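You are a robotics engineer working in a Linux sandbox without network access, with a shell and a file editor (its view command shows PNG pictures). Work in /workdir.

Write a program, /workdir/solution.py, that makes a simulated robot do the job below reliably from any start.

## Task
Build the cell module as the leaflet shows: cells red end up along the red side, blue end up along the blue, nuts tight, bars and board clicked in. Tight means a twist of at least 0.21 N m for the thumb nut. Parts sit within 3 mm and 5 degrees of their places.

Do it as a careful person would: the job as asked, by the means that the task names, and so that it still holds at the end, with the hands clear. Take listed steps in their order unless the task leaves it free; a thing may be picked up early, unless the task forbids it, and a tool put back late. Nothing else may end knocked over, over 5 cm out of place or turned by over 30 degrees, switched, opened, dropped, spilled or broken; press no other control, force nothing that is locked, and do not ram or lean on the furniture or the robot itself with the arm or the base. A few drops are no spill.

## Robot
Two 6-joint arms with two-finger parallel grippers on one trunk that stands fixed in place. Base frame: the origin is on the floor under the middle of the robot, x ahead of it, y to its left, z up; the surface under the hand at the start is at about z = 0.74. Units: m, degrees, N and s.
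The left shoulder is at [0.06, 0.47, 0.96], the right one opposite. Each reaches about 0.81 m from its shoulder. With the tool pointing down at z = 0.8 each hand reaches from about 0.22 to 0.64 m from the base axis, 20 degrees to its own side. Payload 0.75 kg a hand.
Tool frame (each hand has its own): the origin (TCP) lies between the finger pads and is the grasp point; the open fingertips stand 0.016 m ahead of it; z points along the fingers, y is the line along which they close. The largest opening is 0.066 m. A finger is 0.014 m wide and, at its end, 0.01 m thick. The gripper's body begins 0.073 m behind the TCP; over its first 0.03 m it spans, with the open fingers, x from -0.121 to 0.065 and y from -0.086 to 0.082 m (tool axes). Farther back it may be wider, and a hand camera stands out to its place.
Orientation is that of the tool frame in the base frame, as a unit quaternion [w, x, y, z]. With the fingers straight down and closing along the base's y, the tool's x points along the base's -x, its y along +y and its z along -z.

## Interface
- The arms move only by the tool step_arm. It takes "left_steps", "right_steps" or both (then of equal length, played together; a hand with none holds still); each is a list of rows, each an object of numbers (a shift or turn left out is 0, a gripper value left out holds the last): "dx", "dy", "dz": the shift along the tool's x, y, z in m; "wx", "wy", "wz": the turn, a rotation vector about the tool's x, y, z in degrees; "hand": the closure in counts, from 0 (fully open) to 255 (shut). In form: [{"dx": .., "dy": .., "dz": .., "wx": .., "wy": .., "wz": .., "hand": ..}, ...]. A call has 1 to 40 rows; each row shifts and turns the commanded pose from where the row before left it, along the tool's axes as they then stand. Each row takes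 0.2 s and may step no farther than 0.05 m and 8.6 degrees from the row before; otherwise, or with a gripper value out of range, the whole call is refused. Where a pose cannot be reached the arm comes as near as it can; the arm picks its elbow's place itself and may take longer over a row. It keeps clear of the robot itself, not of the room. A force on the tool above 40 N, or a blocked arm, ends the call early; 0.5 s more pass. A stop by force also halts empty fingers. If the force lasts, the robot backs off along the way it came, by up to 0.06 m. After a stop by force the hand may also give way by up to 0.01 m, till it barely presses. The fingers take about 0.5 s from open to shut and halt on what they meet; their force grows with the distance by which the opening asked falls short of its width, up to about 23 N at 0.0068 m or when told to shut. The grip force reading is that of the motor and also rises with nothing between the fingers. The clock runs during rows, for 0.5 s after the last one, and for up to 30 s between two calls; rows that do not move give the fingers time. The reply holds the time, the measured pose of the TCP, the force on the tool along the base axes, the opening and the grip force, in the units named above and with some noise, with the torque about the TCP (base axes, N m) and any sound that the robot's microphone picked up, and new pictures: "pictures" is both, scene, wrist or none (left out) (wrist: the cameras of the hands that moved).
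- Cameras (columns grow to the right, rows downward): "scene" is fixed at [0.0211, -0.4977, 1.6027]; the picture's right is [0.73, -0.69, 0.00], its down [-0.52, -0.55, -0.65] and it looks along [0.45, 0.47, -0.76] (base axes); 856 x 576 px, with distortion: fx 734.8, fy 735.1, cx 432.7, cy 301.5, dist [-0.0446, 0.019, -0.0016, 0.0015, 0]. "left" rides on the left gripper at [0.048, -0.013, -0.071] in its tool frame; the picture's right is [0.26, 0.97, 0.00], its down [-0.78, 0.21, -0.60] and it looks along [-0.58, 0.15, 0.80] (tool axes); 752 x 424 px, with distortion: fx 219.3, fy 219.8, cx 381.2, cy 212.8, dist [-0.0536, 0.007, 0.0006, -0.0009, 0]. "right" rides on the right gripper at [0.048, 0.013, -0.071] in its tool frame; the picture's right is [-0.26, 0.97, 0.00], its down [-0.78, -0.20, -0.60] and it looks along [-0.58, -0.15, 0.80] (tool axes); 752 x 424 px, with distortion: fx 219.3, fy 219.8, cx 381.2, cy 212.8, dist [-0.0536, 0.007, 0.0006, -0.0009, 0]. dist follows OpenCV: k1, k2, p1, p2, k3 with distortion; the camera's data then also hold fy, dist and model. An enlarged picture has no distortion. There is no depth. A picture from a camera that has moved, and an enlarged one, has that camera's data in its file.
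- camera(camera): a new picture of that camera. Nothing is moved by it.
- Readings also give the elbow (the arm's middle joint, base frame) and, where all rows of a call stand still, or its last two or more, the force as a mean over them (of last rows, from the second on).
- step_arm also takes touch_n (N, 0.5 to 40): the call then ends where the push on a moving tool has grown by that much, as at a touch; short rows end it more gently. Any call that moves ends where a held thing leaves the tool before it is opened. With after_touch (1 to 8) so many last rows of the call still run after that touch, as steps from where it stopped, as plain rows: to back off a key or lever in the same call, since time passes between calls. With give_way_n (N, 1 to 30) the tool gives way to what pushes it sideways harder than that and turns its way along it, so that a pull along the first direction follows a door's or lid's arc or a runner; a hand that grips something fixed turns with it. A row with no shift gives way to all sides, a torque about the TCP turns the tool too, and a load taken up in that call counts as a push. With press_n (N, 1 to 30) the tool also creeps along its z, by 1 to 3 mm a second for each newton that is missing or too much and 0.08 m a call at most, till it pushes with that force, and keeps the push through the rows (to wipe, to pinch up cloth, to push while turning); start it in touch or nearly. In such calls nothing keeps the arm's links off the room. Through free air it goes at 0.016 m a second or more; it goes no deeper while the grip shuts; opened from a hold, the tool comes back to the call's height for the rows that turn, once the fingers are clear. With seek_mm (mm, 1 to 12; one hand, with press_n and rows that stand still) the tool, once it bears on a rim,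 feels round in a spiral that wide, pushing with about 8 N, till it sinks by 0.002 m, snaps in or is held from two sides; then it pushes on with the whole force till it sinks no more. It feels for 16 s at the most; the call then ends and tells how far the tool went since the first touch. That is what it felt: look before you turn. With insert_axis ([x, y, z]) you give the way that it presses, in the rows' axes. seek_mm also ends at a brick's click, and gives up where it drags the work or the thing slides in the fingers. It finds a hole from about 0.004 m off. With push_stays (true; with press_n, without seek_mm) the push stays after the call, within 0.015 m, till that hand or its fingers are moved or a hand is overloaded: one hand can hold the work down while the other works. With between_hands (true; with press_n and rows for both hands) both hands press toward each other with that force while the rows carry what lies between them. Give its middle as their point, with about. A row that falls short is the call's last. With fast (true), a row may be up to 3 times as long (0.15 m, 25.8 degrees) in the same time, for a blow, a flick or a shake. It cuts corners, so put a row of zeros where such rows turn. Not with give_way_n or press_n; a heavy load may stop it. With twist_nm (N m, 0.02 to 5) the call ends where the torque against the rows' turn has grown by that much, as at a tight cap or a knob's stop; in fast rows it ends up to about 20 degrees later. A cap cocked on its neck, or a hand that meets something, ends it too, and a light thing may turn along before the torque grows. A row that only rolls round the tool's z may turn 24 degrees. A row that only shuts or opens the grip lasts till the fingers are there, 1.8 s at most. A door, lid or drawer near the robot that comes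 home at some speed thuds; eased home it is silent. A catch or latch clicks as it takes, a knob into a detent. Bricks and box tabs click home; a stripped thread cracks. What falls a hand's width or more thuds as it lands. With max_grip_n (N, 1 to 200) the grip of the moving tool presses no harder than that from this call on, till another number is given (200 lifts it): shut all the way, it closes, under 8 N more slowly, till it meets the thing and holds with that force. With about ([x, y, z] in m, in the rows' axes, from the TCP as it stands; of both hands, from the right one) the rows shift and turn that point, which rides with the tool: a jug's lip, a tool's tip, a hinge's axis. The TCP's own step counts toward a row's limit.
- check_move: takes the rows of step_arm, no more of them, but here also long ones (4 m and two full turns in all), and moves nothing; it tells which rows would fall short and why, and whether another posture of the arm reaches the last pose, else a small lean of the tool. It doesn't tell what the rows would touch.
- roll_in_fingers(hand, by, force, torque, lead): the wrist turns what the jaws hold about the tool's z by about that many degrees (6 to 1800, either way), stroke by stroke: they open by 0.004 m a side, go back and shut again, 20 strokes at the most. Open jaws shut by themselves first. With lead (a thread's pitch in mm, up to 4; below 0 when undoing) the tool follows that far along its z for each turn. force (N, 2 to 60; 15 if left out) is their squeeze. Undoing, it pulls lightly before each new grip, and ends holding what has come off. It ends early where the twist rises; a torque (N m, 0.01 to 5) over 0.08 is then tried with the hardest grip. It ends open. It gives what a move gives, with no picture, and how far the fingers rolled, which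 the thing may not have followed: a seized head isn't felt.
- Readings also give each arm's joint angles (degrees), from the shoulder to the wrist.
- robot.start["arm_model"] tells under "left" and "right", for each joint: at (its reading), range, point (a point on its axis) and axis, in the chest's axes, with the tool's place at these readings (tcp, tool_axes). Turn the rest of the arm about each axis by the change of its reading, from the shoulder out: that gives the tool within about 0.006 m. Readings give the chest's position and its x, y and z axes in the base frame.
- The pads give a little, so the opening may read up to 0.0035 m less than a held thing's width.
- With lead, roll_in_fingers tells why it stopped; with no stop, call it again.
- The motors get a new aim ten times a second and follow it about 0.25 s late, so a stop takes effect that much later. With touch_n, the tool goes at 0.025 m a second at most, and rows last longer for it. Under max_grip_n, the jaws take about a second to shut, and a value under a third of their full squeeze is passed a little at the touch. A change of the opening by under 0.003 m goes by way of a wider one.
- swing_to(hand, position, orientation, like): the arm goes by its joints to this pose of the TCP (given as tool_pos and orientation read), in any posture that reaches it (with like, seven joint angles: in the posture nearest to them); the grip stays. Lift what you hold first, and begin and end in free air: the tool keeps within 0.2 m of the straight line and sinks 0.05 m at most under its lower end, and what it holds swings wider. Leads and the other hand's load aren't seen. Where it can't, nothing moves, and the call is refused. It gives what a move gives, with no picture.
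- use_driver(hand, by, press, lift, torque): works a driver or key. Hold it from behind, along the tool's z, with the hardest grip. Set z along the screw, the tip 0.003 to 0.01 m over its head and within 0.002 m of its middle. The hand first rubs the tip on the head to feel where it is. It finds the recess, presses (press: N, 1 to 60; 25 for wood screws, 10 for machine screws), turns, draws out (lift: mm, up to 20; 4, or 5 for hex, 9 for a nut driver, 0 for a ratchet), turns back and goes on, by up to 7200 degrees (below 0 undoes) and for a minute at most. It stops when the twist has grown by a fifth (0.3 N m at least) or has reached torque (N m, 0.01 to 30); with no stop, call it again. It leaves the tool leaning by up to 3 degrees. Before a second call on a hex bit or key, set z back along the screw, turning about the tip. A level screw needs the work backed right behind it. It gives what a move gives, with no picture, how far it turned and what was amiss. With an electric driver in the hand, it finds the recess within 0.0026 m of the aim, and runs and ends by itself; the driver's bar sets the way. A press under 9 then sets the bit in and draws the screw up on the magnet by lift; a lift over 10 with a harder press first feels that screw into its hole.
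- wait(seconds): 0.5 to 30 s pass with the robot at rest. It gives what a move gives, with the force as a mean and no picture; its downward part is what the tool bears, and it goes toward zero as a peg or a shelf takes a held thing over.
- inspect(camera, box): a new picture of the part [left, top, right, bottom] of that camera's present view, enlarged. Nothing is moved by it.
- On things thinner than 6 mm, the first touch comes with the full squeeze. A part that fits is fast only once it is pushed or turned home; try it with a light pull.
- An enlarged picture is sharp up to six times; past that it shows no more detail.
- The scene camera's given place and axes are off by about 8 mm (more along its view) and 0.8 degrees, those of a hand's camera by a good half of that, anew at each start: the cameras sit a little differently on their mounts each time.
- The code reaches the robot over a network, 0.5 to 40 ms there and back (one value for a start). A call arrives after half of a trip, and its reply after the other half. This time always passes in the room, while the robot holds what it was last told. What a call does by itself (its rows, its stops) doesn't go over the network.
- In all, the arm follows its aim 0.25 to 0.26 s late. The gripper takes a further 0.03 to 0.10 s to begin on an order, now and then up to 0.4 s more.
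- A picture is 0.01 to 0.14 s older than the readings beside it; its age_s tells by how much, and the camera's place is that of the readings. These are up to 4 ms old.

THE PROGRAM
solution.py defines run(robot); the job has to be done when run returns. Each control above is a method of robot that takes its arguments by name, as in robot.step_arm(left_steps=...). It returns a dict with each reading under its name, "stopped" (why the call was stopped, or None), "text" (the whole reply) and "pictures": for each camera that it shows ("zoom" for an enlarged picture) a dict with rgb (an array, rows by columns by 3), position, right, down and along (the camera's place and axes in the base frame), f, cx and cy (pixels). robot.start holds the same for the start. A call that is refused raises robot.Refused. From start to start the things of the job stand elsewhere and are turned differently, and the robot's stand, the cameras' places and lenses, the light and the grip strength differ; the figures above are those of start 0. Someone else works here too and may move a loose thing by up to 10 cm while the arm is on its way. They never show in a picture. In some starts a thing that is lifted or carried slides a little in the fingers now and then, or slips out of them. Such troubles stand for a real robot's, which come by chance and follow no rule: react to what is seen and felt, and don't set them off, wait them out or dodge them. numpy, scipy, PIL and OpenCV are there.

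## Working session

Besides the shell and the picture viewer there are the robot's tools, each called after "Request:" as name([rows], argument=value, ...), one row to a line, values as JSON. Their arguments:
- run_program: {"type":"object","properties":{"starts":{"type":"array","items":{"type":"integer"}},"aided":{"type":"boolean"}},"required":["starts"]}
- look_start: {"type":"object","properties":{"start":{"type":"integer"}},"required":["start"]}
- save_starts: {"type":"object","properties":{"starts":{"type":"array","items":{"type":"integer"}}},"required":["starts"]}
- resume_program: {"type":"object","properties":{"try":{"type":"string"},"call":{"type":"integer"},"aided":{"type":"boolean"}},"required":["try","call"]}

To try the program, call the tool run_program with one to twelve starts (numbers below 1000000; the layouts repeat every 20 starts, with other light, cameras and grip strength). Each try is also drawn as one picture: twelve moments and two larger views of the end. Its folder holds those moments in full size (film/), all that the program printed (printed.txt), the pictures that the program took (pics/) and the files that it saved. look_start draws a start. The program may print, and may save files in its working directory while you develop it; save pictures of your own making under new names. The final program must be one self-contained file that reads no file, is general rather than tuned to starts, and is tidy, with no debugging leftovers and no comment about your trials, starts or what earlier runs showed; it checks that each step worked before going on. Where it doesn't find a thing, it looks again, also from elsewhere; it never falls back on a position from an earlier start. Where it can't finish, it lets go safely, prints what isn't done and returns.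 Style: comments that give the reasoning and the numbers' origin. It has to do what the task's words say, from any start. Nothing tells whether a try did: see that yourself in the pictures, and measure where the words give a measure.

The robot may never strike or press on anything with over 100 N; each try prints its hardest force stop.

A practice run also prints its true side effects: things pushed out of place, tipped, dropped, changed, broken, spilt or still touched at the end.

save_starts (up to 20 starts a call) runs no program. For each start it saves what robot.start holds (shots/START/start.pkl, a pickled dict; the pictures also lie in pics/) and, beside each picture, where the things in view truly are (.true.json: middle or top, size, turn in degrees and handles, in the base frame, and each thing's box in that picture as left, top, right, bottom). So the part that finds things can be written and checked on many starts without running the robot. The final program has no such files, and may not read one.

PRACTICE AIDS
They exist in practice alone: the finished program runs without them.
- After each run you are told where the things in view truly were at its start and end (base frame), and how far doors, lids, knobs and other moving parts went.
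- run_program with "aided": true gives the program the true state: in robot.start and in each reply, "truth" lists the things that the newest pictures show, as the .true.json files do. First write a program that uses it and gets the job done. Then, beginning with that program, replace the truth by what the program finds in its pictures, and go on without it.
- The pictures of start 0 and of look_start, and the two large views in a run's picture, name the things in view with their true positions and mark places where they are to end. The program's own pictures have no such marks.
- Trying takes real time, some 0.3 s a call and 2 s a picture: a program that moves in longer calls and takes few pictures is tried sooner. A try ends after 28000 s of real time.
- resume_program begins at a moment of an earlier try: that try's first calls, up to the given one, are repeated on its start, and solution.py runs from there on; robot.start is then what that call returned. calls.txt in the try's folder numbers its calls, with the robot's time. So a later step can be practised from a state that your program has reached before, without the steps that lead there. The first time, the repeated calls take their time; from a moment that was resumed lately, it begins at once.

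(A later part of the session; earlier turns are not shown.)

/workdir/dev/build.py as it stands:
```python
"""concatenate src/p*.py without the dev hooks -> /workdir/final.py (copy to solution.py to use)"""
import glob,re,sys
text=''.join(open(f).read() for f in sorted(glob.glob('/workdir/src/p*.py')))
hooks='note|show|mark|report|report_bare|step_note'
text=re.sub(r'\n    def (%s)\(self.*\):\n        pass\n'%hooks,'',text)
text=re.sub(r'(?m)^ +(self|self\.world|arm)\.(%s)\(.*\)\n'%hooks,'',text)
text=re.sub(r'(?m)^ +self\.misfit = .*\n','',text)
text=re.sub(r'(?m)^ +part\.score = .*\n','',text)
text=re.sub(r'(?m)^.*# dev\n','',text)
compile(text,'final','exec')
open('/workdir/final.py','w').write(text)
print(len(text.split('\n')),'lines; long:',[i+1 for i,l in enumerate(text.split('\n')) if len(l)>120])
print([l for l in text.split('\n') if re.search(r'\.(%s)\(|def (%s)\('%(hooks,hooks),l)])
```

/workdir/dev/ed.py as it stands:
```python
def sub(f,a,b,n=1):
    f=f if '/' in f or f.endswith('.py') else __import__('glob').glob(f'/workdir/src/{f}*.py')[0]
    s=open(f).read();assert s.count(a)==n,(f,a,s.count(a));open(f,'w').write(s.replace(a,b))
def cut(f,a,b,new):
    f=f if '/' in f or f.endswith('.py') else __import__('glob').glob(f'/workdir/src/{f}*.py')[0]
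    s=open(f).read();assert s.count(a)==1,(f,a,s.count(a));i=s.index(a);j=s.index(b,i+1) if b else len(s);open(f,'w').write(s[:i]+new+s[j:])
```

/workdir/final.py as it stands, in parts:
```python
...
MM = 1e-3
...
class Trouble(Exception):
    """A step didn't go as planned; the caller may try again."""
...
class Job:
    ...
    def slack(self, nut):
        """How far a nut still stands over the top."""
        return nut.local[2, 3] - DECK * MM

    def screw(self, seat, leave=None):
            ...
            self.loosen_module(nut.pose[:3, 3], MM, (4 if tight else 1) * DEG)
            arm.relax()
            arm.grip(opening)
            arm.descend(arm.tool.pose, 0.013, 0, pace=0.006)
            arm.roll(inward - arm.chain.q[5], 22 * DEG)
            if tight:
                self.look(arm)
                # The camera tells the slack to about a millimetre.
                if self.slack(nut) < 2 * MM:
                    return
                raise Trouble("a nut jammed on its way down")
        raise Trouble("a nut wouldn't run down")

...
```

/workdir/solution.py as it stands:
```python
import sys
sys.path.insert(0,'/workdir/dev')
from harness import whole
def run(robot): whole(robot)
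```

```bash
cd /workdir && cat > /tmp/e.py <<'EOF'
from ed import *
sub('p9','''                if self.slack(nut) < 2 * MM:
                    return
                raise Trouble("a nut jammed on its way down")
''','''                if self.slack(nut) > 2 * MM:
                    raise Trouble("a nut jammed on its way down")
                print(f"A nut is tight; the wrist read {max(twists):.2f} N m.")
                return
''')
EOF
PYTHONPATH=dev python /tmp/e.py && python dev/build.py && python dev/unused.py; cp -r src old/src_032; cp final.py solution.py; sed -n 1560,1800p final.py; grep -n -i -E "start [0-9]|trial|run [0-9]|earlier|debug|TODO|open\(|pickle|import " solution.py
```

```text
2560 lines; long: []
[]
unused def run
            tool = hand_pose(spot, np.arctan2(*(spot - self.shoulder)[1::-1]), tilt, roll) @ back
            if self.strain(tool) < 1.2:
                return tool


# ---------------------------------------------------------------- choosing how to hold a part

# The pads press hardest midway between the TCP and the fingertips.
PINCH = np.array([FINGER_X / 2, 0, 8 * MM])

FLIP = pose(rx(np.pi), (0, 0, CELL_LENGTH))
# From this far back the taker sees the whole of a part that it is offered.
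STANDOFF = 0.07
# The deck that carries the arms, with 10 mm to spare, as far as check_move lets a hand come to it.
TRUNK = Solid(Shape([(BLACK, 100, 165, -620, 620, 700, 860)]), np.eye(4))
# Costs only rank the choices. Their unit is a mild awkwardness, such as a hand tilted by 20 degrees or a
# joint some 10 degrees from its limit; a stop on the table counts as three of those.
DETOUR = 3


def hold(width, reach, closing=0, side=0, cost=0):
    """A way to hold a part, in mm and degrees: its width there, the point down to which the fingertips
    reach, the turn of the line of closing from the part's y, and the turn about the part's x from above
    to the side from which the hand comes."""
    return width * MM, pose(rx(side * DEG) @ rz(closing * DEG), np.multiply(reach, MM)), cost


# Fingers that close along a bar have its back under them when they press it in.
BAR_HOLDS = [hold(12.8, (0, 0, 12.2), a, cost=1.5 * np.cos(a * DEG) ** 2) for a in range(0, 180, 30)]
# The later holds of each kind are for a part that has fallen over, and leave room for the other hand.
HOLDS = {
    "cell": [hold(21, (0, 0, 48)), hold(21, (0, 0, 22), side=180)],
    "strip": [hold(25, (0, 0, 22)), hold(25, (18, 0, 24), cost=6), hold(25, (36, 0, 22), cost=np.inf),
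              hold(44, (12, 6, 22), side=90)],
    # Held across its ridge, the top hides the whole module from the camera.
    "top": [hold(13.6, (0, 0, 20), cost=3), hold(50, (0, 0, 16), 90)],
    "nut": [hold(30.4, (0, 0, 6.5)), hold(30.4, (0, 0, 16), side=180)],
    "red bar": BAR_HOLDS + [hold(10.4, (30, 5, 5.2), side=90)],
    "blue bar": BAR_HOLDS + [hold(10.4, (30, 5, 5.2), side=90)],
    "board": [hold(7.4, (0, 0, 18)), hold(40, (0, 0, 18), 90), hold(40, (0, 3, 8), 90, side=90)],
    # These hold nothing: the fingertips bear on a part from above to press it home.
    "bar's back": [*(hold(26, (0, 0, 10.3), a, cost=abs(a - 90) / 30) for a in (60, 90, 120)),
                   hold(0, (0, 0, 30.6), cost=3)],
    "board's edge": [hold(14, (0, 0, 35.3), 90), hold(0, (0, 0, 35.3), cost=1)],
    "point": [hold(0, (0, 0, 0))],
}


def alike(kind):
    """The turns about its upright axis that leave a part looking the same."""
    return [pose(rz(a * DEG)) for a in range(0, 360, {"top": 360, "cell": 10, "nut": 10, "point": 10}.get(kind, 180))]


@functools.cache
def hand_shape(opening_mm):
    """The gripper in boxes, from the task's figures and the finger wedges in the pictures."""
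    x, half = FINGER_X / MM, opening_mm / 2
    rail, camera, mount = (-30, 34, -86, 86, -160, -73), (34, 68, -28, 28, -95, -62), (-125, -30, -36, 36, -160, -85)
    knuckles = (x - 22, x + 28, -half - 36, half + 36, -73, -28)
    boxes = [(BLACK, *box) for box in (rail, camera, mount, knuckles)]
    for s in SIDES:
        boxes += [(BLACK, x - 8.5, x + 7.5, s * half, s * (half + 10), -8, 16),
                  (BLACK, x - 14, x + 14, s * half, s * (half + 18), -28, -8)]
    return Shape(boxes)


def clearance(solid, obstacles, enough=0.015):
    """The least distance of a solid from the table and the obstacles, up to enough."""
    points = apply(solid.pose, solid.shape.points)
    least = enough
    for other in obstacles:
        near = points[norm(points - other.middle, axis=1) < other.shape.radius + least]
        if len(near) or norm(other.middle - solid.middle) < solid.shape.radius:
            least = min(least, other.distance(near).min(initial=least),
                        solid.distance(apply(other.pose, other.shape.skin)).min())
        if least == 0:
            break
    return least


class Grasp:
    """The tool's pose in a part's frame for one hold, tilted about the line of closing to reach farther."""

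    def __init__(self, kind, width, frame, cost, tilt):
        self.kind, self.width, self.tilt, self.axes = kind, width, tilt, frame[:3, :3]
        axes = frame[:3, :3] @ ry(-tilt * DEG) @ DOWN
        # The fingertip's lower corner, 8 mm ahead of the pinch and 7 mm beside it, sets the height.
        self.pinch = apply(frame, (8 * abs(np.cos(tilt * DEG)) + 7 * abs(np.sin(tilt * DEG))) * MM * UP)
        # A nut is held on the wrist's axis, about which it will be turned.
        self.local = pose(axes, self.pinch - axes @ (PINCH * (kind != "nut", 1, 1)))
        self.cost = min((tilt / (22 if tilt > 0 else 14)) ** 2, 6 + abs(tilt) / 50) + 0.5 * (tilt != 0)
        # A part held far from its middle may droop.
        self.cost += (frame[0, 3] / 0.014) ** 2
        # At its seat a part goes in best from straight above, and a nut in no other way.
        self.seating = np.inf if tilt and kind == "nut" else cost + (tilt / 20) ** 2

    def skews(self):
        """Costs and turns by which the jaws may meet the part askew; they square it up as they shut."""
        yield 0, np.eye(4)
        leans = {"strip": (0, -10, 10), "board": (0,)}.get(self.kind, ())
        for yaw, lean in itertools.product((0, -7, 7, -14, 14, -21, 21), leans):
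            if yaw or lean:
                about = pose(self.axes, self.pinch)
                askew = about @ pose(rz(yaw * DEG) @ rx(lean * DEG)) @ inv(about)
                yield 1 + (yaw / (13 if self.kind == "strip" else 5)) ** 2 + (lean / 5) ** 2, askew

    def opening(self, tool, where, picking):
        """How wide the jaws open to take the part, with more room if askew, or to let it go."""
        askew = 0 if self.kind in ROUND else norm(np.cross(tool[:3, 1], where[:3, :3] @ self.local[:3, 1]))
        return min(self.width + (13 * MM + 0.05 * askew if picking else 5.5 * MM), WIDEST)


@functools.cache
def grasps(kind):
    tilts = [0, 8, 16, 24, 32, 40, 46, 52, 58, -8, -16, -24, -32] + [74, 90, -90] * (kind in ROUND)
    return [Grasp(kind, width, frame @ pose(rz(half)), cost, tilt) for width, frame, cost in HOLDS[kind]
            for half in (0, np.pi)[:1 + (kind not in ROUND)] for tilt in tilts]


@functools.cache
def approaches(kind, picking):
    """For each grasp of a kind, the tool's poses in the part's frame, with what each costs."""
    ways = [[(cost, same @ skew @ grasp.local) for same in alike(kind) for cost, skew in grasp.skews()
             if picking or not cost] for grasp in grasps(kind)]
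    return np.array([[cost for cost, _ in row] for row in ways]), np.array([[m for _, m in row] for row in ways])


class Station:
    """A pose at which a part is taken or left, and how well each arm and grasp can do that there."""

    def __init__(self, kind, where, obstacles, rise=0.03, picking=False, seating=False):
        self.kind, self.where, self.obstacles, self.rise, self.picking = kind, where, obstacles, rise, picking
        self.extra, local = approaches(kind, picking)
        if seating:
            self.extra = self.extra + [[grasp.seating] for grasp in grasps(kind)]
        self.nominal, self.tools, self.strains, self.found = where @ local, {}, {}, {}

    def costs(self, arm):
        """The cost of each grasp and way, as far as the arm's joints go. A held part counts as it lies."""
        if arm not in self.strains:
            tools = self.tools[arm] = self.nominal.copy()
            if arm.held and arm.held.kind == self.kind:
                tools[grasps(self.kind).index(arm.grasp)] @= inv(arm.held.local @ arm.grasp.local)
            down, strains = tools[..., 2, 2] < -0.5, np.full(self.extra.shape, np.inf)
            strains[down] = np.maximum(arm.strain(tools[down]), arm.strain(shift(z=self.rise) @ tools[down]))
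            self.strains[arm] = self.extra + strains
        return self.strains[arm]

    def bounds(self, arm):
        """The least that each grasp can cost here, or what it does cost where that has been worked out."""
        return np.array([self.found.get((arm, grasp), [bound])[0]
                         for grasp, bound in zip(grasps(self.kind), self.costs(arm).min(1))])

    def best(self, arm, grasp):
        """Cost and tool pose of the best way with this grasp, with the room round the hand counted in."""
        if (arm, grasp) not in self.found:
            g, best = grasps(self.kind).index(grasp), (np.inf, None)
            for k in np.argsort(self.costs(arm)[g]):
                cost, tool = self.costs(arm)[g, k], self.tools[arm][g, k]
                if cost >= best[0]:
                    break
                hand = Solid(hand_shape(round(grasp.opening(tool, self.where, self.picking) / MM)), tool)
                # The table's height is known better than the parts' places, so its room counts double.
                over = apply(tool, hand.shape.points)[:, 2].min() - TABLE
                room = min(clearance(hand, self.obstacles + [TRUNK]), 2 * over + 2 * MM)
                cost += 2 * (1 - room / 0.015) ** 2 + 8 * max(1 - room / (3 * MM), 0)
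                if room > 0.5 * MM and cost < best[0]:
                    best = (cost, tool)
            self.found[arm, grasp] = best
        return self.found[arm, grasp]


def choices(arms, stations, only):
    """Each arm and grasp (or only one grasp) with the least that it can cost to serve all these stations."""
    return [(grasp.cost + bound, arm, grasp) for arm in arms
            for grasp, bound in zip(grasps(stations[0].kind), sum(station.bounds(arm) for station in stations))
            if only in (None, grasp)]


def least(arms, stations, only=None):
    return min(choice[0] for choice in choices(arms, stations, only))


def choose(arms, stations, only=None):
    """Cost, arm and grasp of the best way to serve all these stations with one grasp."""
    best = (np.inf, None, None)
    for bound, arm, grasp in sorted(choices(arms, stations, only), key=first):
        if bound >= best[0]:
            break
        cost = grasp.cost + sum(station.best(arm, grasp)[0] for station in stations)
        if cost < best[0]:
            best = (cost, arm, grasp)
    return best


def best_stop(arms, before, spots, target, only):
    """Cost, arm, grasp and spot of the best way for these arms from the stations before to one of the
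    spots, and for either arm from there to the target with a new grasp."""
    anyone, best = [arms[0], arms[0].other], (np.inf, None, None, None)
    listed = [(least(arms, [*before, spot], only) + least(anyone, [spot, target]), spot) for spot in spots]
    for bound, spot in sorted(listed, key=first)[:40]:
        if bound + DETOUR < best[0] - 1:
            cost, arm, grasp = choose(arms, [*before, spot], only)
            best = min(best, (cost + choose(anyone, [spot, target])[0] + DETOUR, arm, grasp, spot), key=first)
    return best


@functools.cache
def passes(giving, taking):
    """The taker's tool poses, in the giver's tool frame, in which both hands fit on one part."""
    giver = [Solid(hand_shape(round(giving.width / MM) + spare), np.eye(4)) for spare in (0, 8)]
    taker = hand_shape(round(taking.width / MM) + 12)
    tools = [inv(giving.local) @ same @ taking.local for same in alike(giving.kind)[::1 + (giving.kind in ROUND)]]
    return [tool for tool in tools if norm(apply(tool, PINCH) - PINCH) > 0.02 or abs(tool[1, 1]) < 0.3
            if all(clearance(Solid(taker, tool @ shift(z=-back)), giver) > 3 * MM for back in (0, 0.03))]


def meeting(giver, grasp):
    """Cost, giver's tool pose and taker's pose relative to it for passing a part above the module:
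    each hand comes from its own side, and the taker's camera looks down past the giver's fingers."""
    side, best = giver.outward, (np.inf, None, None)
    ways = np.array([hand_pose((0, 0, 0), -side * azimuth * DEG, tilt * DEG, roll * DEG)
                     for azimuth in range(50, 131, 20) for tilt in range(30, 121, 15) for roll in range(0, 360, 30)])
    gives = np.concatenate([shift(x, y * side, TABLE + z) @ ways
                            for x in (0.32, 0.38, 0.44) for y in (-0.03, 0.03, 0.09) for z in (0.28, 0.34)])
    giving = np.where(lowest(gives) > TABLE + 0.15, giver.strain(gives), np.inf)
    gives, giving = gives[giving < 2], giving[giving < 2]
    for way in passes(giver.grasp, grasp):
        takes = gives @ way
        costs = giving + np.maximum(giver.other.strain(takes), giver.other.strain(takes @ shift(z=-STANDOFF)))
        costs += way[1, 0] ** 2 + 1 - takes[:, 2, 0]
        costs[(lowest(takes) < TABLE + 0.15) | (side * takes[:, 1, 2] < 0.3)] = np.inf
        best = min(best, (costs.min(), gives[costs.argmin()], way), key=first)
    return best


# ---------------------------------------------------------------- the job

# Spots on a hand's own side (x, y), with the camera's distance and the hand's roll for each. The first
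# set covers the work area; the second looks behind things and out to the table's edges.
SURVEY = ((0.37, 0.04, 0.36, 0), (0.6, 0.04, 0.36, 30), (0.57, 0.33, 0.35, -45), (0.38, 0.33, 0.36, -100),
18:import functools
19:import itertools
20:import re
22:import cv2
23:import numpy as np
24:from scipy.spatial.transform import Rotation
835:    # 27 unknowns for each arm and 6 for each of 19 things, with room for a few guesses on trial.
```

Request:
run_program(starts=[300,301,302,303,304,305,306,307,308,309,310,311])

```text
start 300: the program ran to its end; ended at 1417 s after 956 calls; force stops 0; side effects: none; picture: runs/032_start300/film.png
truly, at the start (base frame, m): black cell holder middle [0.356, -0.038, 0.788], turned 84.0 degrees; round cell middle [0.339, 0.288, 0.775], turned 59.0 degrees; round cell middle [0.457, 0.302, 0.78], turned -76.0 degrees; round cell middle [0.469, 0.253, 0.78], turned -76.0 degrees; round cell middle [0.324, 0.088, 0.775], turned -92.0 degrees; round cell middle [0.498, 0.364, 0.78], turned -76.0 degrees; round cell middle [0.51, 0.315, 0.78], turned -76.0 degrees; round cell middle [0.522, 0.267, 0.78], turned -76.0 degrees; round cell middle [0.513, -0.029, 0.775], turned 141.0 degrees; cooling strip middle [0.527, 0.107, 0.762], turned 43.0 degrees; white top holder middle [0.372, -0.243, 0.756], turned -62.0 degrees; thumb nut middle [0.463, -0.114, 0.749], turned 174.0 degrees; red collector bar middle [0.49, -0.405, 0.755], turned 101.0 degrees; thumb nut middle [0.536, -0.279, 0.749], turned -122.0 degrees; blue collector bar middle [0.593, -0.28, 0.755], turned -79.0 degrees; green monitor board middle [0.502, -0.183, 0.764], turned -88.0 degrees
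truly, at the end (base frame, m): black cell holder middle [0.355, -0.04, 0.788], turned 83.0 degrees; round cell middle [0.384, -0.004, 0.781], turned 23.0 degrees; round cell middle [0.33, -0.05, 0.781], turned 121.0 degrees; round cell middle [0.333, -0.024, 0.781], turned 136.0 degrees; round cell middle [0.375, -0.082, 0.781], turned -14.0 degrees; round cell middle [0.327, -0.076, 0.781], turned 42.0 degrees; round cell middle [0.381, -0.03, 0.781], turned -133.0 degrees; round cell middle [0.336, 0.002, 0.781], turned 153.0 degrees; cooling strip middle [0.356, -0.04, 0.768], turned -97.0 degrees; white top holder middle [0.355, -0.04, 0.824], turned 83.0 degrees; thumb nut middle [0.364, 0.03, 0.83], turned -162.0 degrees; red collector bar middle [0.382, -0.043, 0.837], turned 83.0 degrees; thumb nut middle [0.347, -0.109, 0.83], turned -65.0 degrees; blue collector bar middle [0.328, -0.036, 0.836], turned -97.0 degrees; green monitor board middle [0.355, -0.04, 0.848], turned -97.0 degrees; cell rack middle [0.489, 0.285, 0.751], turned -76.0 degrees
A nut is tight; the wrist read 0.46 N m.
A nut is tight; the wrist read 0.42 N m.
A nut is tight; the wrist read 0.40 N m.
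The module is built.

start 301: the program ran to its end; ended at 1355 s after 901 calls; force stops 0; side effects: none; picture: runs/032_start301/film.png
truly, at the start (base frame, m): black cell holder middle [0.326, 0.051, 0.788], turned -87.0 degrees; round cell middle [0.339, 0.448, 0.775], turned -99.0 degrees; round cell middle [0.352, 0.325, 0.78], turned -90.0 degrees; round cell middle [0.352, 0.275, 0.78], turned -90.0 degrees; round cell middle [0.274, 0.189, 0.775], turned 176.0 degrees; round cell middle [0.538, 0.272, 0.775], turned 90.0 degrees; round cell middle [0.407, 0.325, 0.78], turned -90.0 degrees; round cell middle [0.407, 0.275, 0.78], turned -90.0 degrees; round cell middle [0.41, 0.059, 0.775], turned -147.0 degrees; cooling strip middle [0.561, -0.17, 0.762], turned 160.0 degrees; white top holder middle [0.335, -0.263, 0.756], turned -121.0 degrees; thumb nut middle [0.438, 0.129, 0.749], turned -89.0 degrees; red collector bar middle [0.442, -0.198, 0.755], turned -95.0 degrees; thumb nut middle [0.413, -0.035, 0.749], turned -135.0 degrees; blue collector bar middle [0.53, -0.265, 0.755], turned 83.0 degrees; green monitor board middle [0.495, -0.031, 0.764], turned -96.0 degrees
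truly, at the end (base frame, m): black cell holder middle [0.325, 0.049, 0.788], turned -88.0 degrees; round cell middle [0.348, 0.063, 0.781], turned 179.0 degrees; round cell middle [0.347, 0.089, 0.781], turned 136.0 degrees; round cell middle [0.303, 0.009, 0.781], turned -122.0 degrees; round cell middle [0.302, 0.035, 0.781], turned 137.0 degrees; round cell middle [0.3, 0.087, 0.781], turned 126.0 degrees; round cell middle [0.349, 0.037, 0.781], turned 120.0 degrees; round cell middle [0.351, 0.011, 0.781], turned -31.0 degrees; round cell middle [0.301, 0.061, 0.781], turned -171.0 degrees; cooling strip middle [0.324, 0.049, 0.768], turned -88.0 degrees; white top holder middle [0.326, 0.049, 0.824], turned -88.0 degrees; thumb nut middle [0.322, 0.119, 0.831], turned -49.0 degrees; red collector bar middle [0.298, 0.048, 0.837], turned -88.0 degrees; thumb nut middle [0.328, -0.021, 0.83], turned 139.0 degrees; blue collector bar middle [0.353, 0.05, 0.837], turned 92.0 degrees; green monitor board middle [0.326, 0.049, 0.848], turned -88.0 degrees
A nut is tight; the wrist read 0.40 N m.
A nut is tight; the wrist read 0.40 N m.
A nut is tight; the wrist read 0.54 N m.
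The module is built.

start 302: the program ran to its end; ended at 1704 s after 1169 calls; force stops 1, the hardest at 54 N; side effects: none; picture: runs/032_start302/film.png
truly, at the start (base frame, m): black cell holder middle [0.436, -0.086, 0.788], turned -93.0 degrees; round cell middle [0.378, 0.261, 0.775], turned 169.0 degrees; round cell middle [0.452, 0.225, 0.78], turned -90.0 degrees; round cell middle [0.452, 0.175, 0.78], turned -90.0 degrees; round cell middle [0.501, 0.042, 0.775], turned -5.0 degrees; round cell middle [0.652, 0.225, 0.775], turned -53.0 degrees; round cell middle [0.507, 0.225, 0.78], turned -90.0 degrees; round cell middle [0.507, 0.175, 0.78], turned -90.0 degrees; round cell middle [0.694, -0.071, 0.775], turned 160.0 degrees; cooling strip middle [0.607, 0.145, 0.762], turned -148.0 degrees; white top holder middle [0.431, -0.324, 0.756], turned -90.0 degrees; thumb nut middle [0.609, -0.034, 0.749], turned 128.0 degrees; red collector bar middle [0.522, -0.184, 0.755], turned 90.0 degrees; thumb nut middle [0.615, -0.236, 0.749], turned -76.0 degrees; blue collector bar middle [0.55, -0.418, 0.755], turned 57.0 degrees; green monitor board middle [0.569, -0.16, 0.764], turned -82.0 degrees
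truly, at the end (base frame, m): black cell holder middle [0.42, -0.094, 0.788], turned -83.0 degrees; round cell middle [0.402, -0.135, 0.781], turned -164.0 degrees; round cell middle [0.392, -0.059, 0.781], turned -50.0 degrees; round cell middle [0.443, -0.078, 0.781], turned 141.0 degrees; round cell middle [0.446, -0.103, 0.781], turned 46.0 degrees; round cell middle [0.395, -0.084, 0.781], turned -118.0 degrees; round cell middle [0.398, -0.109, 0.781], turned -65.0 degrees; round cell middle [0.439, -0.052, 0.781], turned 156.0 degrees; round cell middle [0.449, -0.129, 0.781], turned 164.0 degrees; cooling strip middle [0.421, -0.094, 0.768], turned 97.0 degrees; white top holder middle [0.421, -0.094, 0.824], turned -83.0 degrees; thumb nut middle [0.429, -0.163, 0.83], turned 32.0 degrees; red collector bar middle [0.394, -0.097, 0.837], turned -83.0 degrees; thumb nut middle [0.411, -0.025, 0.831], turned -32.0 degrees; blue collector bar middle [0.448, -0.09, 0.836], turned 97.0 degrees; green monitor board middle [0.421, -0.094, 0.848], turned -83.0 degrees
A nut is tight; the wrist read 0.42 N m.
A nut is tight; the wrist read 0.40 N m.
A nut is tight; the wrist read 0.47 N m.
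The module is built.

start 303: the program ran to its end; ended at 1579 s after 1093 calls; force stops 0; side effects: none; picture: runs/032_start303/film.png
truly, at the start (base frame, m): black cell holder middle [0.382, -0.172, 0.788], turned -141.0 degrees; round cell middle [0.349, 0.307, 0.775], turned 35.0 degrees; round cell middle [0.375, 0.141, 0.78], turned -109.0 degrees; round cell middle [0.358, 0.094, 0.78], turned -109.0 degrees; round cell middle [0.342, 0.047, 0.78], turned -109.0 degrees; round cell middle [0.424, 0.301, 0.775], turned 104.0 degrees; round cell middle [0.427, 0.123, 0.78], turned -109.0 degrees; round cell middle [0.41, 0.076, 0.78], turned -109.0 degrees; round cell middle [0.596, -0.093, 0.775], turned -16.0 degrees; cooling strip middle [0.55, 0.079, 0.762], turned 3.0 degrees; white top holder middle [0.412, -0.462, 0.756], turned -72.0 degrees; thumb nut middle [0.538, -0.15, 0.749], turned -2.0 degrees; red collector bar middle [0.597, -0.423, 0.755], turned 72.0 degrees; thumb nut middle [0.648, -0.324, 0.749], turned -153.0 degrees; blue collector bar middle [0.441, -0.298, 0.755], turned -177.0 degrees; green monitor board middle [0.611, -0.174, 0.764], turned -53.0 degrees
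truly, at the end (base frame, m): black cell holder middle [0.381, -0.173, 0.788], turned -142.0 degrees; round cell middle [0.385, -0.199, 0.781], turned -22.0 degrees; round cell middle [0.427, -0.168, 0.781], turned 105.0 degrees; round cell middle [0.377, -0.146, 0.781], turned -104.0 degrees; round cell middle [0.398, -0.13, 0.781], turned 131.0 degrees; round cell middle [0.406, -0.183, 0.781], turned -65.0 degrees; round cell middle [0.336, -0.177, 0.781], turned -131.0 degrees; round cell middle [0.356, -0.161, 0.781], turned -122.0 degrees; round cell middle [0.365, -0.215, 0.781], turned 73.0 degrees; cooling strip middle [0.381, -0.173, 0.768], turned 37.0 degrees; white top holder middle [0.381, -0.173, 0.824], turned -143.0 degrees; thumb nut middle [0.436, -0.13, 0.831], turned 105.0 degrees; red collector bar middle [0.364, -0.151, 0.837], turned -143.0 degrees; thumb nut middle [0.326, -0.215, 0.83], turned 173.0 degrees; blue collector bar middle [0.398, -0.195, 0.837], turned -143.0 degrees; green monitor board middle [0.381, -0.173, 0.848], turned 37.0 degrees
A nut is tight; the wrist read 0.50 N m.
A nut is tight; the wrist read 0.45 N m.
A nut is tight; the wrist read 0.49 N m.
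The module is built.

start 304: the program ran to its end; ended at 1827 s after 1215 calls; force stops 0; side effects: none; picture: runs/032_start304/film.png
truly, at the start (base frame, m): black cell holder middle [0.395, 0.055, 0.788], turned -6.0 degrees; round cell middle [0.349, 0.368, 0.775], turned -115.0 degrees; round cell middle [0.373, 0.316, 0.78], turned -111.0 degrees; round cell middle [0.355, 0.269, 0.78], turned -111.0 degrees; round cell middle [0.338, 0.223, 0.78], turned -111.0 degrees; round cell middle [0.442, 0.344, 0.78], turned -111.0 degrees; round cell middle [0.424, 0.297, 0.78], turned -111.0 degrees; round cell middle [0.407, 0.25, 0.78], turned -111.0 degrees; round cell middle [0.526, 0.119, 0.775], turned -140.0 degrees; cooling strip middle [0.366, -0.08, 0.762], turned 135.0 degrees; white top holder middle [0.384, -0.239, 0.756], turned 81.0 degrees; thumb nut middle [0.457, -0.047, 0.749], turned -96.0 degrees; red collector bar middle [0.549, -0.19, 0.755], turned 157.0 degrees; thumb nut middle [0.655, -0.105, 0.749], turned -146.0 degrees; blue collector bar middle [0.53, -0.361, 0.755], turned 118.0 degrees; green monitor board middle [0.599, 0.032, 0.764], turned -105.0 degrees
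truly, at the end (base frame, m): black cell holder middle [0.394, 0.071, 0.788], turned 3.0 degrees; round cell middle [0.357, 0.045, 0.781], turned -143.0 degrees; round cell middle [0.382, 0.047, 0.781], turned 155.0 degrees; round cell middle [0.408, 0.048, 0.781], turned -34.0 degrees; round cell middle [0.354, 0.093, 0.781], turned -59.0 degrees; round cell middle [0.405, 0.096, 0.781], turned -145.0 degrees; round cell middle [0.379, 0.095, 0.781], turned 149.0 degrees; round cell middle [0.434, 0.05, 0.781], turned -30.0 degrees; round cell middle [0.431, 0.098, 0.781], turned -144.0 degrees; cooling strip middle [0.394, 0.071, 0.768], turned 3.0 degrees; white top holder middle [0.394, 0.072, 0.824], turned 3.0 degrees; thumb nut middle [0.324, 0.067, 0.831], turned -110.0 degrees; red collector bar middle [0.396, 0.045, 0.837], turned -177.0 degrees; thumb nut middle [0.464, 0.075, 0.83], turned -19.0 degrees; blue collector bar middle [0.393, 0.1, 0.837], turned 3.0 degrees; green monitor board middle [0.394, 0.072, 0.848], turned -177.0 degrees
A nut is tight; the wrist read 0.40 N m.
A nut is tight; the wrist read 0.41 N m.
A nut is tight; the wrist read 0.40 N m.
The module is built.

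start 305: the program ran to its end; ended at 1422 s after 940 calls; force stops 0; side effects: none; picture: runs/032_start305/film.png
truly, at the start (base frame, m): black cell holder middle [0.367, -0.099, 0.788], turned -3.0 degrees; round cell middle [0.494, 0.221, 0.775], turned -155.0 degrees; round cell middle [0.354, 0.18, 0.78], turned -90.0 degrees; round cell middle [0.354, 0.13, 0.78], turned -90.0 degrees; round cell middle [0.354, 0.08, 0.78], turned -90.0 degrees; round cell middle [0.552, 0.217, 0.775], turned 34.0 degrees; round cell middle [0.409, 0.179, 0.78], turned -90.0 degrees; round cell middle [0.409, 0.129, 0.78], turned -90.0 degrees; round cell middle [0.488, 0.092, 0.775], turned -1.0 degrees; cooling strip middle [0.575, 0.028, 0.762], turned 117.0 degrees; white top holder middle [0.386, -0.244, 0.756], turned -153.0 degrees; thumb nut middle [0.531, -0.244, 0.749], turned -14.0 degrees; red collector bar middle [0.476, -0.363, 0.755], turned 28.0 degrees; thumb nut middle [0.629, -0.337, 0.749], turned 126.0 degrees; blue collector bar middle [0.537, -0.094, 0.755], turned -75.0 degrees; green monitor board middle [0.605, -0.214, 0.764], turned -83.0 degrees
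truly, at the end (base frame, m): black cell holder middle [0.366, -0.109, 0.788], turned -8.0 degrees; round cell middle [0.331, -0.079, 0.781], turned 165.0 degrees; round cell middle [0.35, -0.13, 0.781], turned 176.0 degrees; round cell middle [0.376, -0.134, 0.781], turned -161.0 degrees; round cell middle [0.324, -0.126, 0.781], turned -74.0 degrees; round cell middle [0.357, -0.083, 0.781], turned -66.0 degrees; round cell middle [0.401, -0.137, 0.781], turned -169.0 degrees; round cell middle [0.383, -0.086, 0.781], turned 49.0 degrees; round cell middle [0.408, -0.09, 0.781], turned -46.0 degrees; cooling strip middle [0.366, -0.109, 0.768], turned 172.0 degrees; white top holder middle [0.366, -0.108, 0.824], turned -8.0 degrees; thumb nut middle [0.297, -0.099, 0.831], turned 1.0 degrees; red collector bar middle [0.362, -0.135, 0.837], turned 172.0 degrees; thumb nut middle [0.435, -0.119, 0.83], turned 117.0 degrees; blue collector bar middle [0.37, -0.081, 0.836], turned -8.0 degrees; green monitor board middle [0.366, -0.108, 0.848], turned -8.0 degrees
A nut is tight; the wrist read 0.44 N m.
A nut is tight; the wrist read 0.42 N m.
A nut is tight; the wrist read 0.49 N m.
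The module is built.

start 306: the program ran to its end; ended at 1540 s after 1056 calls; force stops 0; side effects: none; picture: runs/032_start306/film.png
truly, at the start (base frame, m): black cell holder middle [0.441, -0.133, 0.788], turned -92.0 degrees; round cell middle [0.287, 0.273, 0.775], turned -179.0 degrees; round cell middle [0.402, 0.175, 0.78], turned -90.0 degrees; round cell middle [0.402, 0.125, 0.78], turned -90.0 degrees; round cell middle [0.402, 0.075, 0.78], turned -90.0 degrees; round cell middle [0.457, 0.225, 0.78], turned -90.0 degrees; round cell middle [0.457, 0.175, 0.78], turned -90.0 degrees; round cell middle [0.457, 0.125, 0.78], turned -90.0 degrees; round cell middle [0.584, -0.029, 0.775], turned 61.0 degrees; cooling strip middle [0.602, -0.37, 0.762], turned -60.0 degrees; white top holder middle [0.327, -0.322, 0.756], turned -98.0 degrees; thumb nut middle [0.595, -0.263, 0.749], turned -173.0 degrees; red collector bar middle [0.417, -0.368, 0.755], turned -102.0 degrees; thumb nut middle [0.537, -0.122, 0.749], turned 77.0 degrees; blue collector bar middle [0.496, -0.409, 0.755], turned -56.0 degrees; green monitor board middle [0.642, -0.175, 0.764], turned -76.0 degrees
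truly, at the end (base frame, m): black cell holder middle [0.44, -0.133, 0.788], turned -93.0 degrees; round cell middle [0.466, -0.095, 0.781], turned -132.0 degrees; round cell middle [0.414, -0.171, 0.781], turned -48.0 degrees; round cell middle [0.463, -0.147, 0.781], turned 125.0 degrees; round cell middle [0.418, -0.093, 0.781], turned -152.0 degrees; round cell middle [0.464, -0.121, 0.781], turned 137.0 degrees; round cell middle [0.415, -0.145, 0.781], turned -85.0 degrees; round cell middle [0.416, -0.119, 0.781], turned -52.0 degrees; round cell middle [0.462, -0.173, 0.781], turned 162.0 degrees; cooling strip middle [0.439, -0.133, 0.768], turned 87.0 degrees; white top holder middle [0.44, -0.133, 0.824], turned -93.0 degrees; thumb nut middle [0.443, -0.063, 0.831], turned 173.0 degrees; red collector bar middle [0.413, -0.132, 0.837], turned -93.0 degrees; thumb nut middle [0.437, -0.203, 0.83], turned -131.0 degrees; blue collector bar middle [0.468, -0.134, 0.836], turned -93.0 degrees; green monitor board middle [0.44, -0.133, 0.848], turned -93.0 degrees
A nut is tight; the wrist read 0.46 N m.
A nut is tight; the wrist read 0.34 N m.
A nut is tight; the wrist read 0.40 N m.
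The module is built.

start 307: the program ran to its end; ended at 1356 s after 949 calls; force stops 0; side effects: none; picture: runs/032_start307/film.png
truly, at the start (base frame, m): black cell holder middle [0.379, -0.086, 0.788], turned 138.0 degrees; round cell middle [0.336, 0.242, 0.775], turned 161.0 degrees; round cell middle [0.357, 0.154, 0.78], turned -76.0 degrees; round cell middle [0.369, 0.105, 0.78], turned -76.0 degrees; round cell middle [0.381, 0.057, 0.78], turned -76.0 degrees; round cell middle [0.399, 0.216, 0.78], turned -76.0 degrees; round cell middle [0.411, 0.167, 0.78], turned -76.0 degrees; round cell middle [0.423, 0.119, 0.78], turned -76.0 degrees; round cell middle [0.572, 0.001, 0.775], turned 30.0 degrees; cooling strip middle [0.559, -0.125, 0.762], turned -36.0 degrees; white top holder middle [0.345, -0.488, 0.756], turned 132.0 degrees; thumb nut middle [0.579, -0.302, 0.749], turned -42.0 degrees; red collector bar middle [0.352, -0.247, 0.755], turned 73.0 degrees; thumb nut middle [0.405, -0.353, 0.749], turned 177.0 degrees; blue collector bar middle [0.455, -0.293, 0.755], turned -103.0 degrees; green monitor board middle [0.521, -0.28, 0.764], turned -91.0 degrees
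truly, at the end (base frame, m): black cell holder middle [0.38, -0.085, 0.788], turned 138.0 degrees; round cell middle [0.366, -0.041, 0.781], turned -3.0 degrees; round cell middle [0.354, -0.094, 0.781], turned 149.0 degrees; round cell middle [0.405, -0.076, 0.781], turned -82.0 degrees; round cell middle [0.425, -0.093, 0.781], turned 133.0 degrees; round cell middle [0.392, -0.129, 0.781], turned 68.0 degrees; round cell middle [0.373, -0.111, 0.781], turned 16.0 degrees; round cell middle [0.386, -0.059, 0.781], turned -79.0 degrees; round cell middle [0.335, -0.077, 0.781], turned 55.0 degrees; cooling strip middle [0.38, -0.085, 0.768], turned -42.0 degrees; white top holder middle [0.379, -0.086, 0.824], turned 138.0 degrees; thumb nut middle [0.327, -0.039, 0.83], turned -83.0 degrees; red collector bar middle [0.398, -0.065, 0.837], turned 138.0 degrees; thumb nut middle [0.432, -0.132, 0.83], turned -170.0 degrees; blue collector bar middle [0.361, -0.106, 0.836], turned -42.0 degrees; green monitor board middle [0.379, -0.086, 0.848], turned -42.0 degrees
A nut is tight; the wrist read 0.40 N m.
A nut is tight; the wrist read 0.42 N m.
A nut is tight; the wrist read 0.47 N m.
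The module is built.

start 308: the program ran to its end; ended at 1519 s after 1038 calls; force stops 0; side effects: none; picture: runs/032_start308/film.png
truly, at the start (base frame, m): black cell holder middle [0.411, -0.071, 0.788], turned -10.0 degrees; round cell middle [0.311, 0.185, 0.775], turned -25.0 degrees; round cell middle [0.39, 0.183, 0.78], turned -94.0 degrees; round cell middle [0.387, 0.133, 0.78], turned -94.0 degrees; round cell middle [0.384, 0.083, 0.78], turned -94.0 degrees; round cell middle [0.42, 0.313, 0.775], turned -137.0 degrees; round cell middle [0.445, 0.18, 0.78], turned -94.0 degrees; round cell middle [0.442, 0.13, 0.78], turned -94.0 degrees; round cell middle [0.559, -0.006, 0.775], turned 105.0 degrees; cooling strip middle [0.556, 0.205, 0.762], turned 72.0 degrees; white top holder middle [0.46, -0.439, 0.756], turned 108.0 degrees; thumb nut middle [0.464, -0.182, 0.749], turned -93.0 degrees; red collector bar middle [0.605, -0.307, 0.755], turned 16.0 degrees; thumb nut middle [0.606, -0.417, 0.749], turned 21.0 degrees; blue collector bar middle [0.379, -0.216, 0.755], turned -17.0 degrees; green monitor board middle [0.615, -0.108, 0.764], turned -64.0 degrees
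truly, at the end (base frame, m): black cell holder middle [0.413, -0.071, 0.788], turned -11.0 degrees; round cell middle [0.447, -0.102, 0.781], turned -18.0 degrees; round cell middle [0.431, -0.05, 0.781], turned 56.0 degrees; round cell middle [0.396, -0.092, 0.781], turned -31.0 degrees; round cell middle [0.371, -0.087, 0.781], turned -76.0 degrees; round cell middle [0.38, -0.04, 0.781], turned 152.0 degrees; round cell middle [0.405, -0.045, 0.781], turned 44.0 degrees; round cell middle [0.422, -0.097, 0.781], turned 37.0 degrees; round cell middle [0.456, -0.055, 0.781], turned -148.0 degrees; cooling strip middle [0.413, -0.071, 0.768], turned 169.0 degrees; white top holder middle [0.414, -0.071, 0.824], turned -11.0 degrees; thumb nut middle [0.482, -0.084, 0.83], turned -150.0 degrees; red collector bar middle [0.409, -0.097, 0.837], turned -11.0 degrees; thumb nut middle [0.344, -0.058, 0.831], turned 122.0 degrees; blue collector bar middle [0.419, -0.043, 0.836], turned 169.0 degrees; green monitor board middle [0.414, -0.07, 0.848], turned -11.0 degrees
A nut is tight; the wrist read 0.42 N m.
A nut is tight; the wrist read 0.42 N m.
A nut is tight; the wrist read 0.46 N m.
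The module is built.

start 309: the program ran to its end; ended at 1428 s after 965 calls; force stops 1, the hardest at 40 N; side effects: none; picture: runs/032_start309/film.png
truly, at the start (base frame, m): black cell holder middle [0.309, -0.068, 0.788], turned 62.0 degrees; round cell middle [0.376, 0.307, 0.775], turned -166.0 degrees; round cell middle [0.382, 0.188, 0.78], turned -87.0 degrees; round cell middle [0.385, 0.138, 0.78], turned -87.0 degrees; round cell middle [0.387, 0.088, 0.78], turned -87.0 degrees; round cell middle [0.579, 0.207, 0.775], turned -76.0 degrees; round cell middle [0.437, 0.191, 0.78], turned -87.0 degrees; round cell middle [0.439, 0.141, 0.78], turned -87.0 degrees; round cell middle [0.441, -0.215, 0.775], turned 22.0 degrees; cooling strip middle [0.517, 0.043, 0.762], turned -110.0 degrees; white top holder middle [0.315, -0.355, 0.756], turned -78.0 degrees; thumb nut middle [0.429, -0.068, 0.749], turned -101.0 degrees; red collector bar middle [0.407, -0.354, 0.755], turned -89.0 degrees; thumb nut middle [0.482, -0.074, 0.749], turned -179.0 degrees; blue collector bar middle [0.509, -0.268, 0.755], turned 85.0 degrees; green monitor board middle [0.568, -0.109, 0.764], turned -88.0 degrees
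truly, at the end (base frame, m): black cell holder middle [0.307, -0.064, 0.788], turned 64.0 degrees; round cell middle [0.269, -0.089, 0.781], turned -144.0 degrees; round cell middle [0.345, -0.04, 0.781], turned 26.0 degrees; round cell middle [0.291, -0.042, 0.781], turned 109.0 degrees; round cell middle [0.334, -0.063, 0.781], turned -119.0 degrees; round cell middle [0.323, -0.086, 0.781], turned -136.0 degrees; round cell middle [0.28, -0.066, 0.781], turned 102.0 degrees; round cell middle [0.302, -0.019, 0.781], turned 105.0 degrees; round cell middle [0.312, -0.109, 0.781], turned 152.0 degrees; cooling strip middle [0.307, -0.065, 0.768], turned -116.0 degrees; white top holder middle [0.306, -0.064, 0.824], turned 64.0 degrees; thumb nut middle [0.277, -0.127, 0.831], turned 96.0 degrees; red collector bar middle [0.331, -0.076, 0.837], turned -116.0 degrees; thumb nut middle [0.338, -0.001, 0.83], turned 23.0 degrees; blue collector bar middle [0.282, -0.052, 0.837], turned 64.0 degrees; green monitor board middle [0.306, -0.063, 0.848], turned -116.0 degrees
A nut is tight; the wrist read 0.51 N m.
A nut is tight; the wrist read 0.40 N m.
A nut is tight; the wrist read 0.50 N m.
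The module is built.

start 310: the program ran to its end; ended at 1510 s after 1031 calls; force stops 0; side effects: none; picture: runs/032_start310/film.png
truly, at the start (base frame, m): black cell holder middle [0.378, -0.11, 0.788], turned 9.0 degrees; round cell middle [0.333, 0.084, 0.775], turned 20.0 degrees; round cell middle [0.437, 0.179, 0.78], turned -78.0 degrees; round cell middle [0.447, 0.13, 0.78], turned -78.0 degrees; round cell middle [0.457, 0.081, 0.78], turned -78.0 degrees; round cell middle [0.481, 0.239, 0.78], turned -78.0 degrees; round cell middle [0.491, 0.19, 0.78], turned -78.0 degrees; round cell middle [0.501, 0.141, 0.78], turned -78.0 degrees; round cell middle [0.568, 0.007, 0.775], turned 33.0 degrees; cooling strip middle [0.47, 0.009, 0.762], turned 18.0 degrees; white top holder middle [0.349, -0.356, 0.756], turned -112.0 degrees; thumb nut middle [0.645, -0.307, 0.749], turned -2.0 degrees; red collector bar middle [0.453, -0.351, 0.755], turned 72.0 degrees; thumb nut middle [0.578, -0.328, 0.749], turned 140.0 degrees; blue collector bar middle [0.513, -0.155, 0.755], turned 104.0 degrees; green monitor board middle [0.603, -0.237, 0.764], turned -56.0 degrees
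truly, at the end (base frame, m): black cell holder middle [0.38, -0.112, 0.788], turned 10.0 degrees; round cell middle [0.346, -0.142, 0.781], turned 59.0 degrees; round cell middle [0.337, -0.095, 0.781], turned 97.0 degrees; round cell middle [0.363, -0.091, 0.781], turned 53.0 degrees; round cell middle [0.388, -0.086, 0.781], turned 56.0 degrees; round cell middle [0.397, -0.133, 0.781], turned -160.0 degrees; round cell middle [0.372, -0.138, 0.781], turned -146.0 degrees; round cell middle [0.423, -0.128, 0.781], turned -161.0 degrees; round cell middle [0.414, -0.081, 0.781], turned -64.0 degrees; cooling strip middle [0.379, -0.112, 0.768], turned -169.0 degrees; white top holder middle [0.38, -0.111, 0.824], turned 10.0 degrees; thumb nut middle [0.449, -0.099, 0.83], turned -98.0 degrees; red collector bar middle [0.385, -0.138, 0.837], turned -170.0 degrees; thumb nut middle [0.311, -0.125, 0.831], turned -108.0 degrees; blue collector bar middle [0.375, -0.084, 0.837], turned -170.0 degrees; green monitor board middle [0.38, -0.111, 0.848], turned 10.0 degrees
A nut is tight; the wrist read 0.41 N m.
A nut is tight; the wrist read 0.43 N m.
A nut is tight; the wrist read 0.43 N m.
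The module is built.

start 311: the program ran to its end; ended at 1533 s after 1060 calls; force stops 0; side effects: none; picture: runs/032_start311/film.png
truly, at the start (base frame, m): black cell holder middle [0.398, -0.064, 0.788], turned -32.0 degrees; round cell middle [0.304, 0.301, 0.775], turned 64.0 degrees; round cell middle [0.44, 0.19, 0.78], turned -89.0 degrees; round cell middle [0.441, 0.14, 0.78], turned -89.0 degrees; round cell middle [0.442, 0.09, 0.78], turned -89.0 degrees; round cell middle [0.494, 0.241, 0.78], turned -89.0 degrees; round cell middle [0.495, 0.191, 0.78], turned -89.0 degrees; round cell middle [0.496, 0.141, 0.78], turned -89.0 degrees; round cell middle [0.497, 0.091, 0.78], turned -89.0 degrees; cooling strip middle [0.57, 0.006, 0.762], turned -28.0 degrees; white top holder middle [0.339, -0.262, 0.756], turned -83.0 degrees; thumb nut middle [0.475, -0.21, 0.749], turned -99.0 degrees; red collector bar middle [0.461, -0.381, 0.755], turned 133.0 degrees; thumb nut middle [0.693, -0.268, 0.749], turned -94.0 degrees; blue collector bar middle [0.55, -0.331, 0.755], turned -74.0 degrees; green monitor board middle [0.616, -0.189, 0.764], turned -111.0 degrees
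truly, at the end (base frame, m): black cell holder middle [0.397, -0.065, 0.788], turned -32.0 degrees; round cell middle [0.399, -0.038, 0.781], turned -129.0 degrees; round cell middle [0.421, -0.052, 0.781], turned 17.0 degrees; round cell middle [0.443, -0.065, 0.781], turned 12.0 degrees; round cell middle [0.395, -0.092, 0.781], turned 96.0 degrees; round cell middle [0.377, -0.024, 0.781], turned 73.0 degrees; round cell middle [0.417, -0.106, 0.781], turned 175.0 degrees; round cell middle [0.351, -0.064, 0.781], turned 51.0 degrees; round cell middle [0.373, -0.078, 0.781], turned -87.0 degrees; cooling strip middle [0.396, -0.065, 0.768], turned 148.0 degrees; white top holder middle [0.397, -0.065, 0.824], turned -33.0 degrees; thumb nut middle [0.338, -0.027, 0.831], turned -53.0 degrees; red collector bar middle [0.382, -0.088, 0.836], turned 147.0 degrees; thumb nut middle [0.456, -0.102, 0.83], turned -135.0 degrees; blue collector bar middle [0.412, -0.041, 0.837], turned -32.0 degrees; green monitor board middle [0.397, -0.065, 0.848], turned -32.0 degrees
A nut is tight; the wrist read 0.45 N m.
A nut is tight; the wrist read 0.41 N m.
A nut is tight; the wrist read 0.46 N m.
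The module is built.
```

```bash
cd /workdir; ls runs/032_start302 runs/032_start302/film; ls runs/032_start302/pics | wc -l; ls runs/032_start302/pics | tail -5; sed -n 1,6p runs/032_start302/calls.txt | cut -c1-300; grep -n -i -E "stop|heard|thud|left the" runs/032_start3*/calls.txt | cut -c1-260 | head -70
```

```text
runs/032_start302:
calls.txt
film
film.png
pics
printed.txt
solution.py

runs/032_start302/film:
00_0s.png
01_66s.png
02_108s.png
03_178s.png
04_279s.png
05_389s.png
06_605s.png
07_791s.png
08_980s.png
09_1209s.png
10_1412s.png
11_1704s.png
422
978_zoom.png
982_zoom.json
982_zoom.png
984_zoom.json
984_zoom.png
1 0.8 s swing_to
2 5.8 s step_arm
3 6.6 s swing_to
4 9.1 s step_arm
5 9.1 s inspect
6 18.9 s step_arm
```

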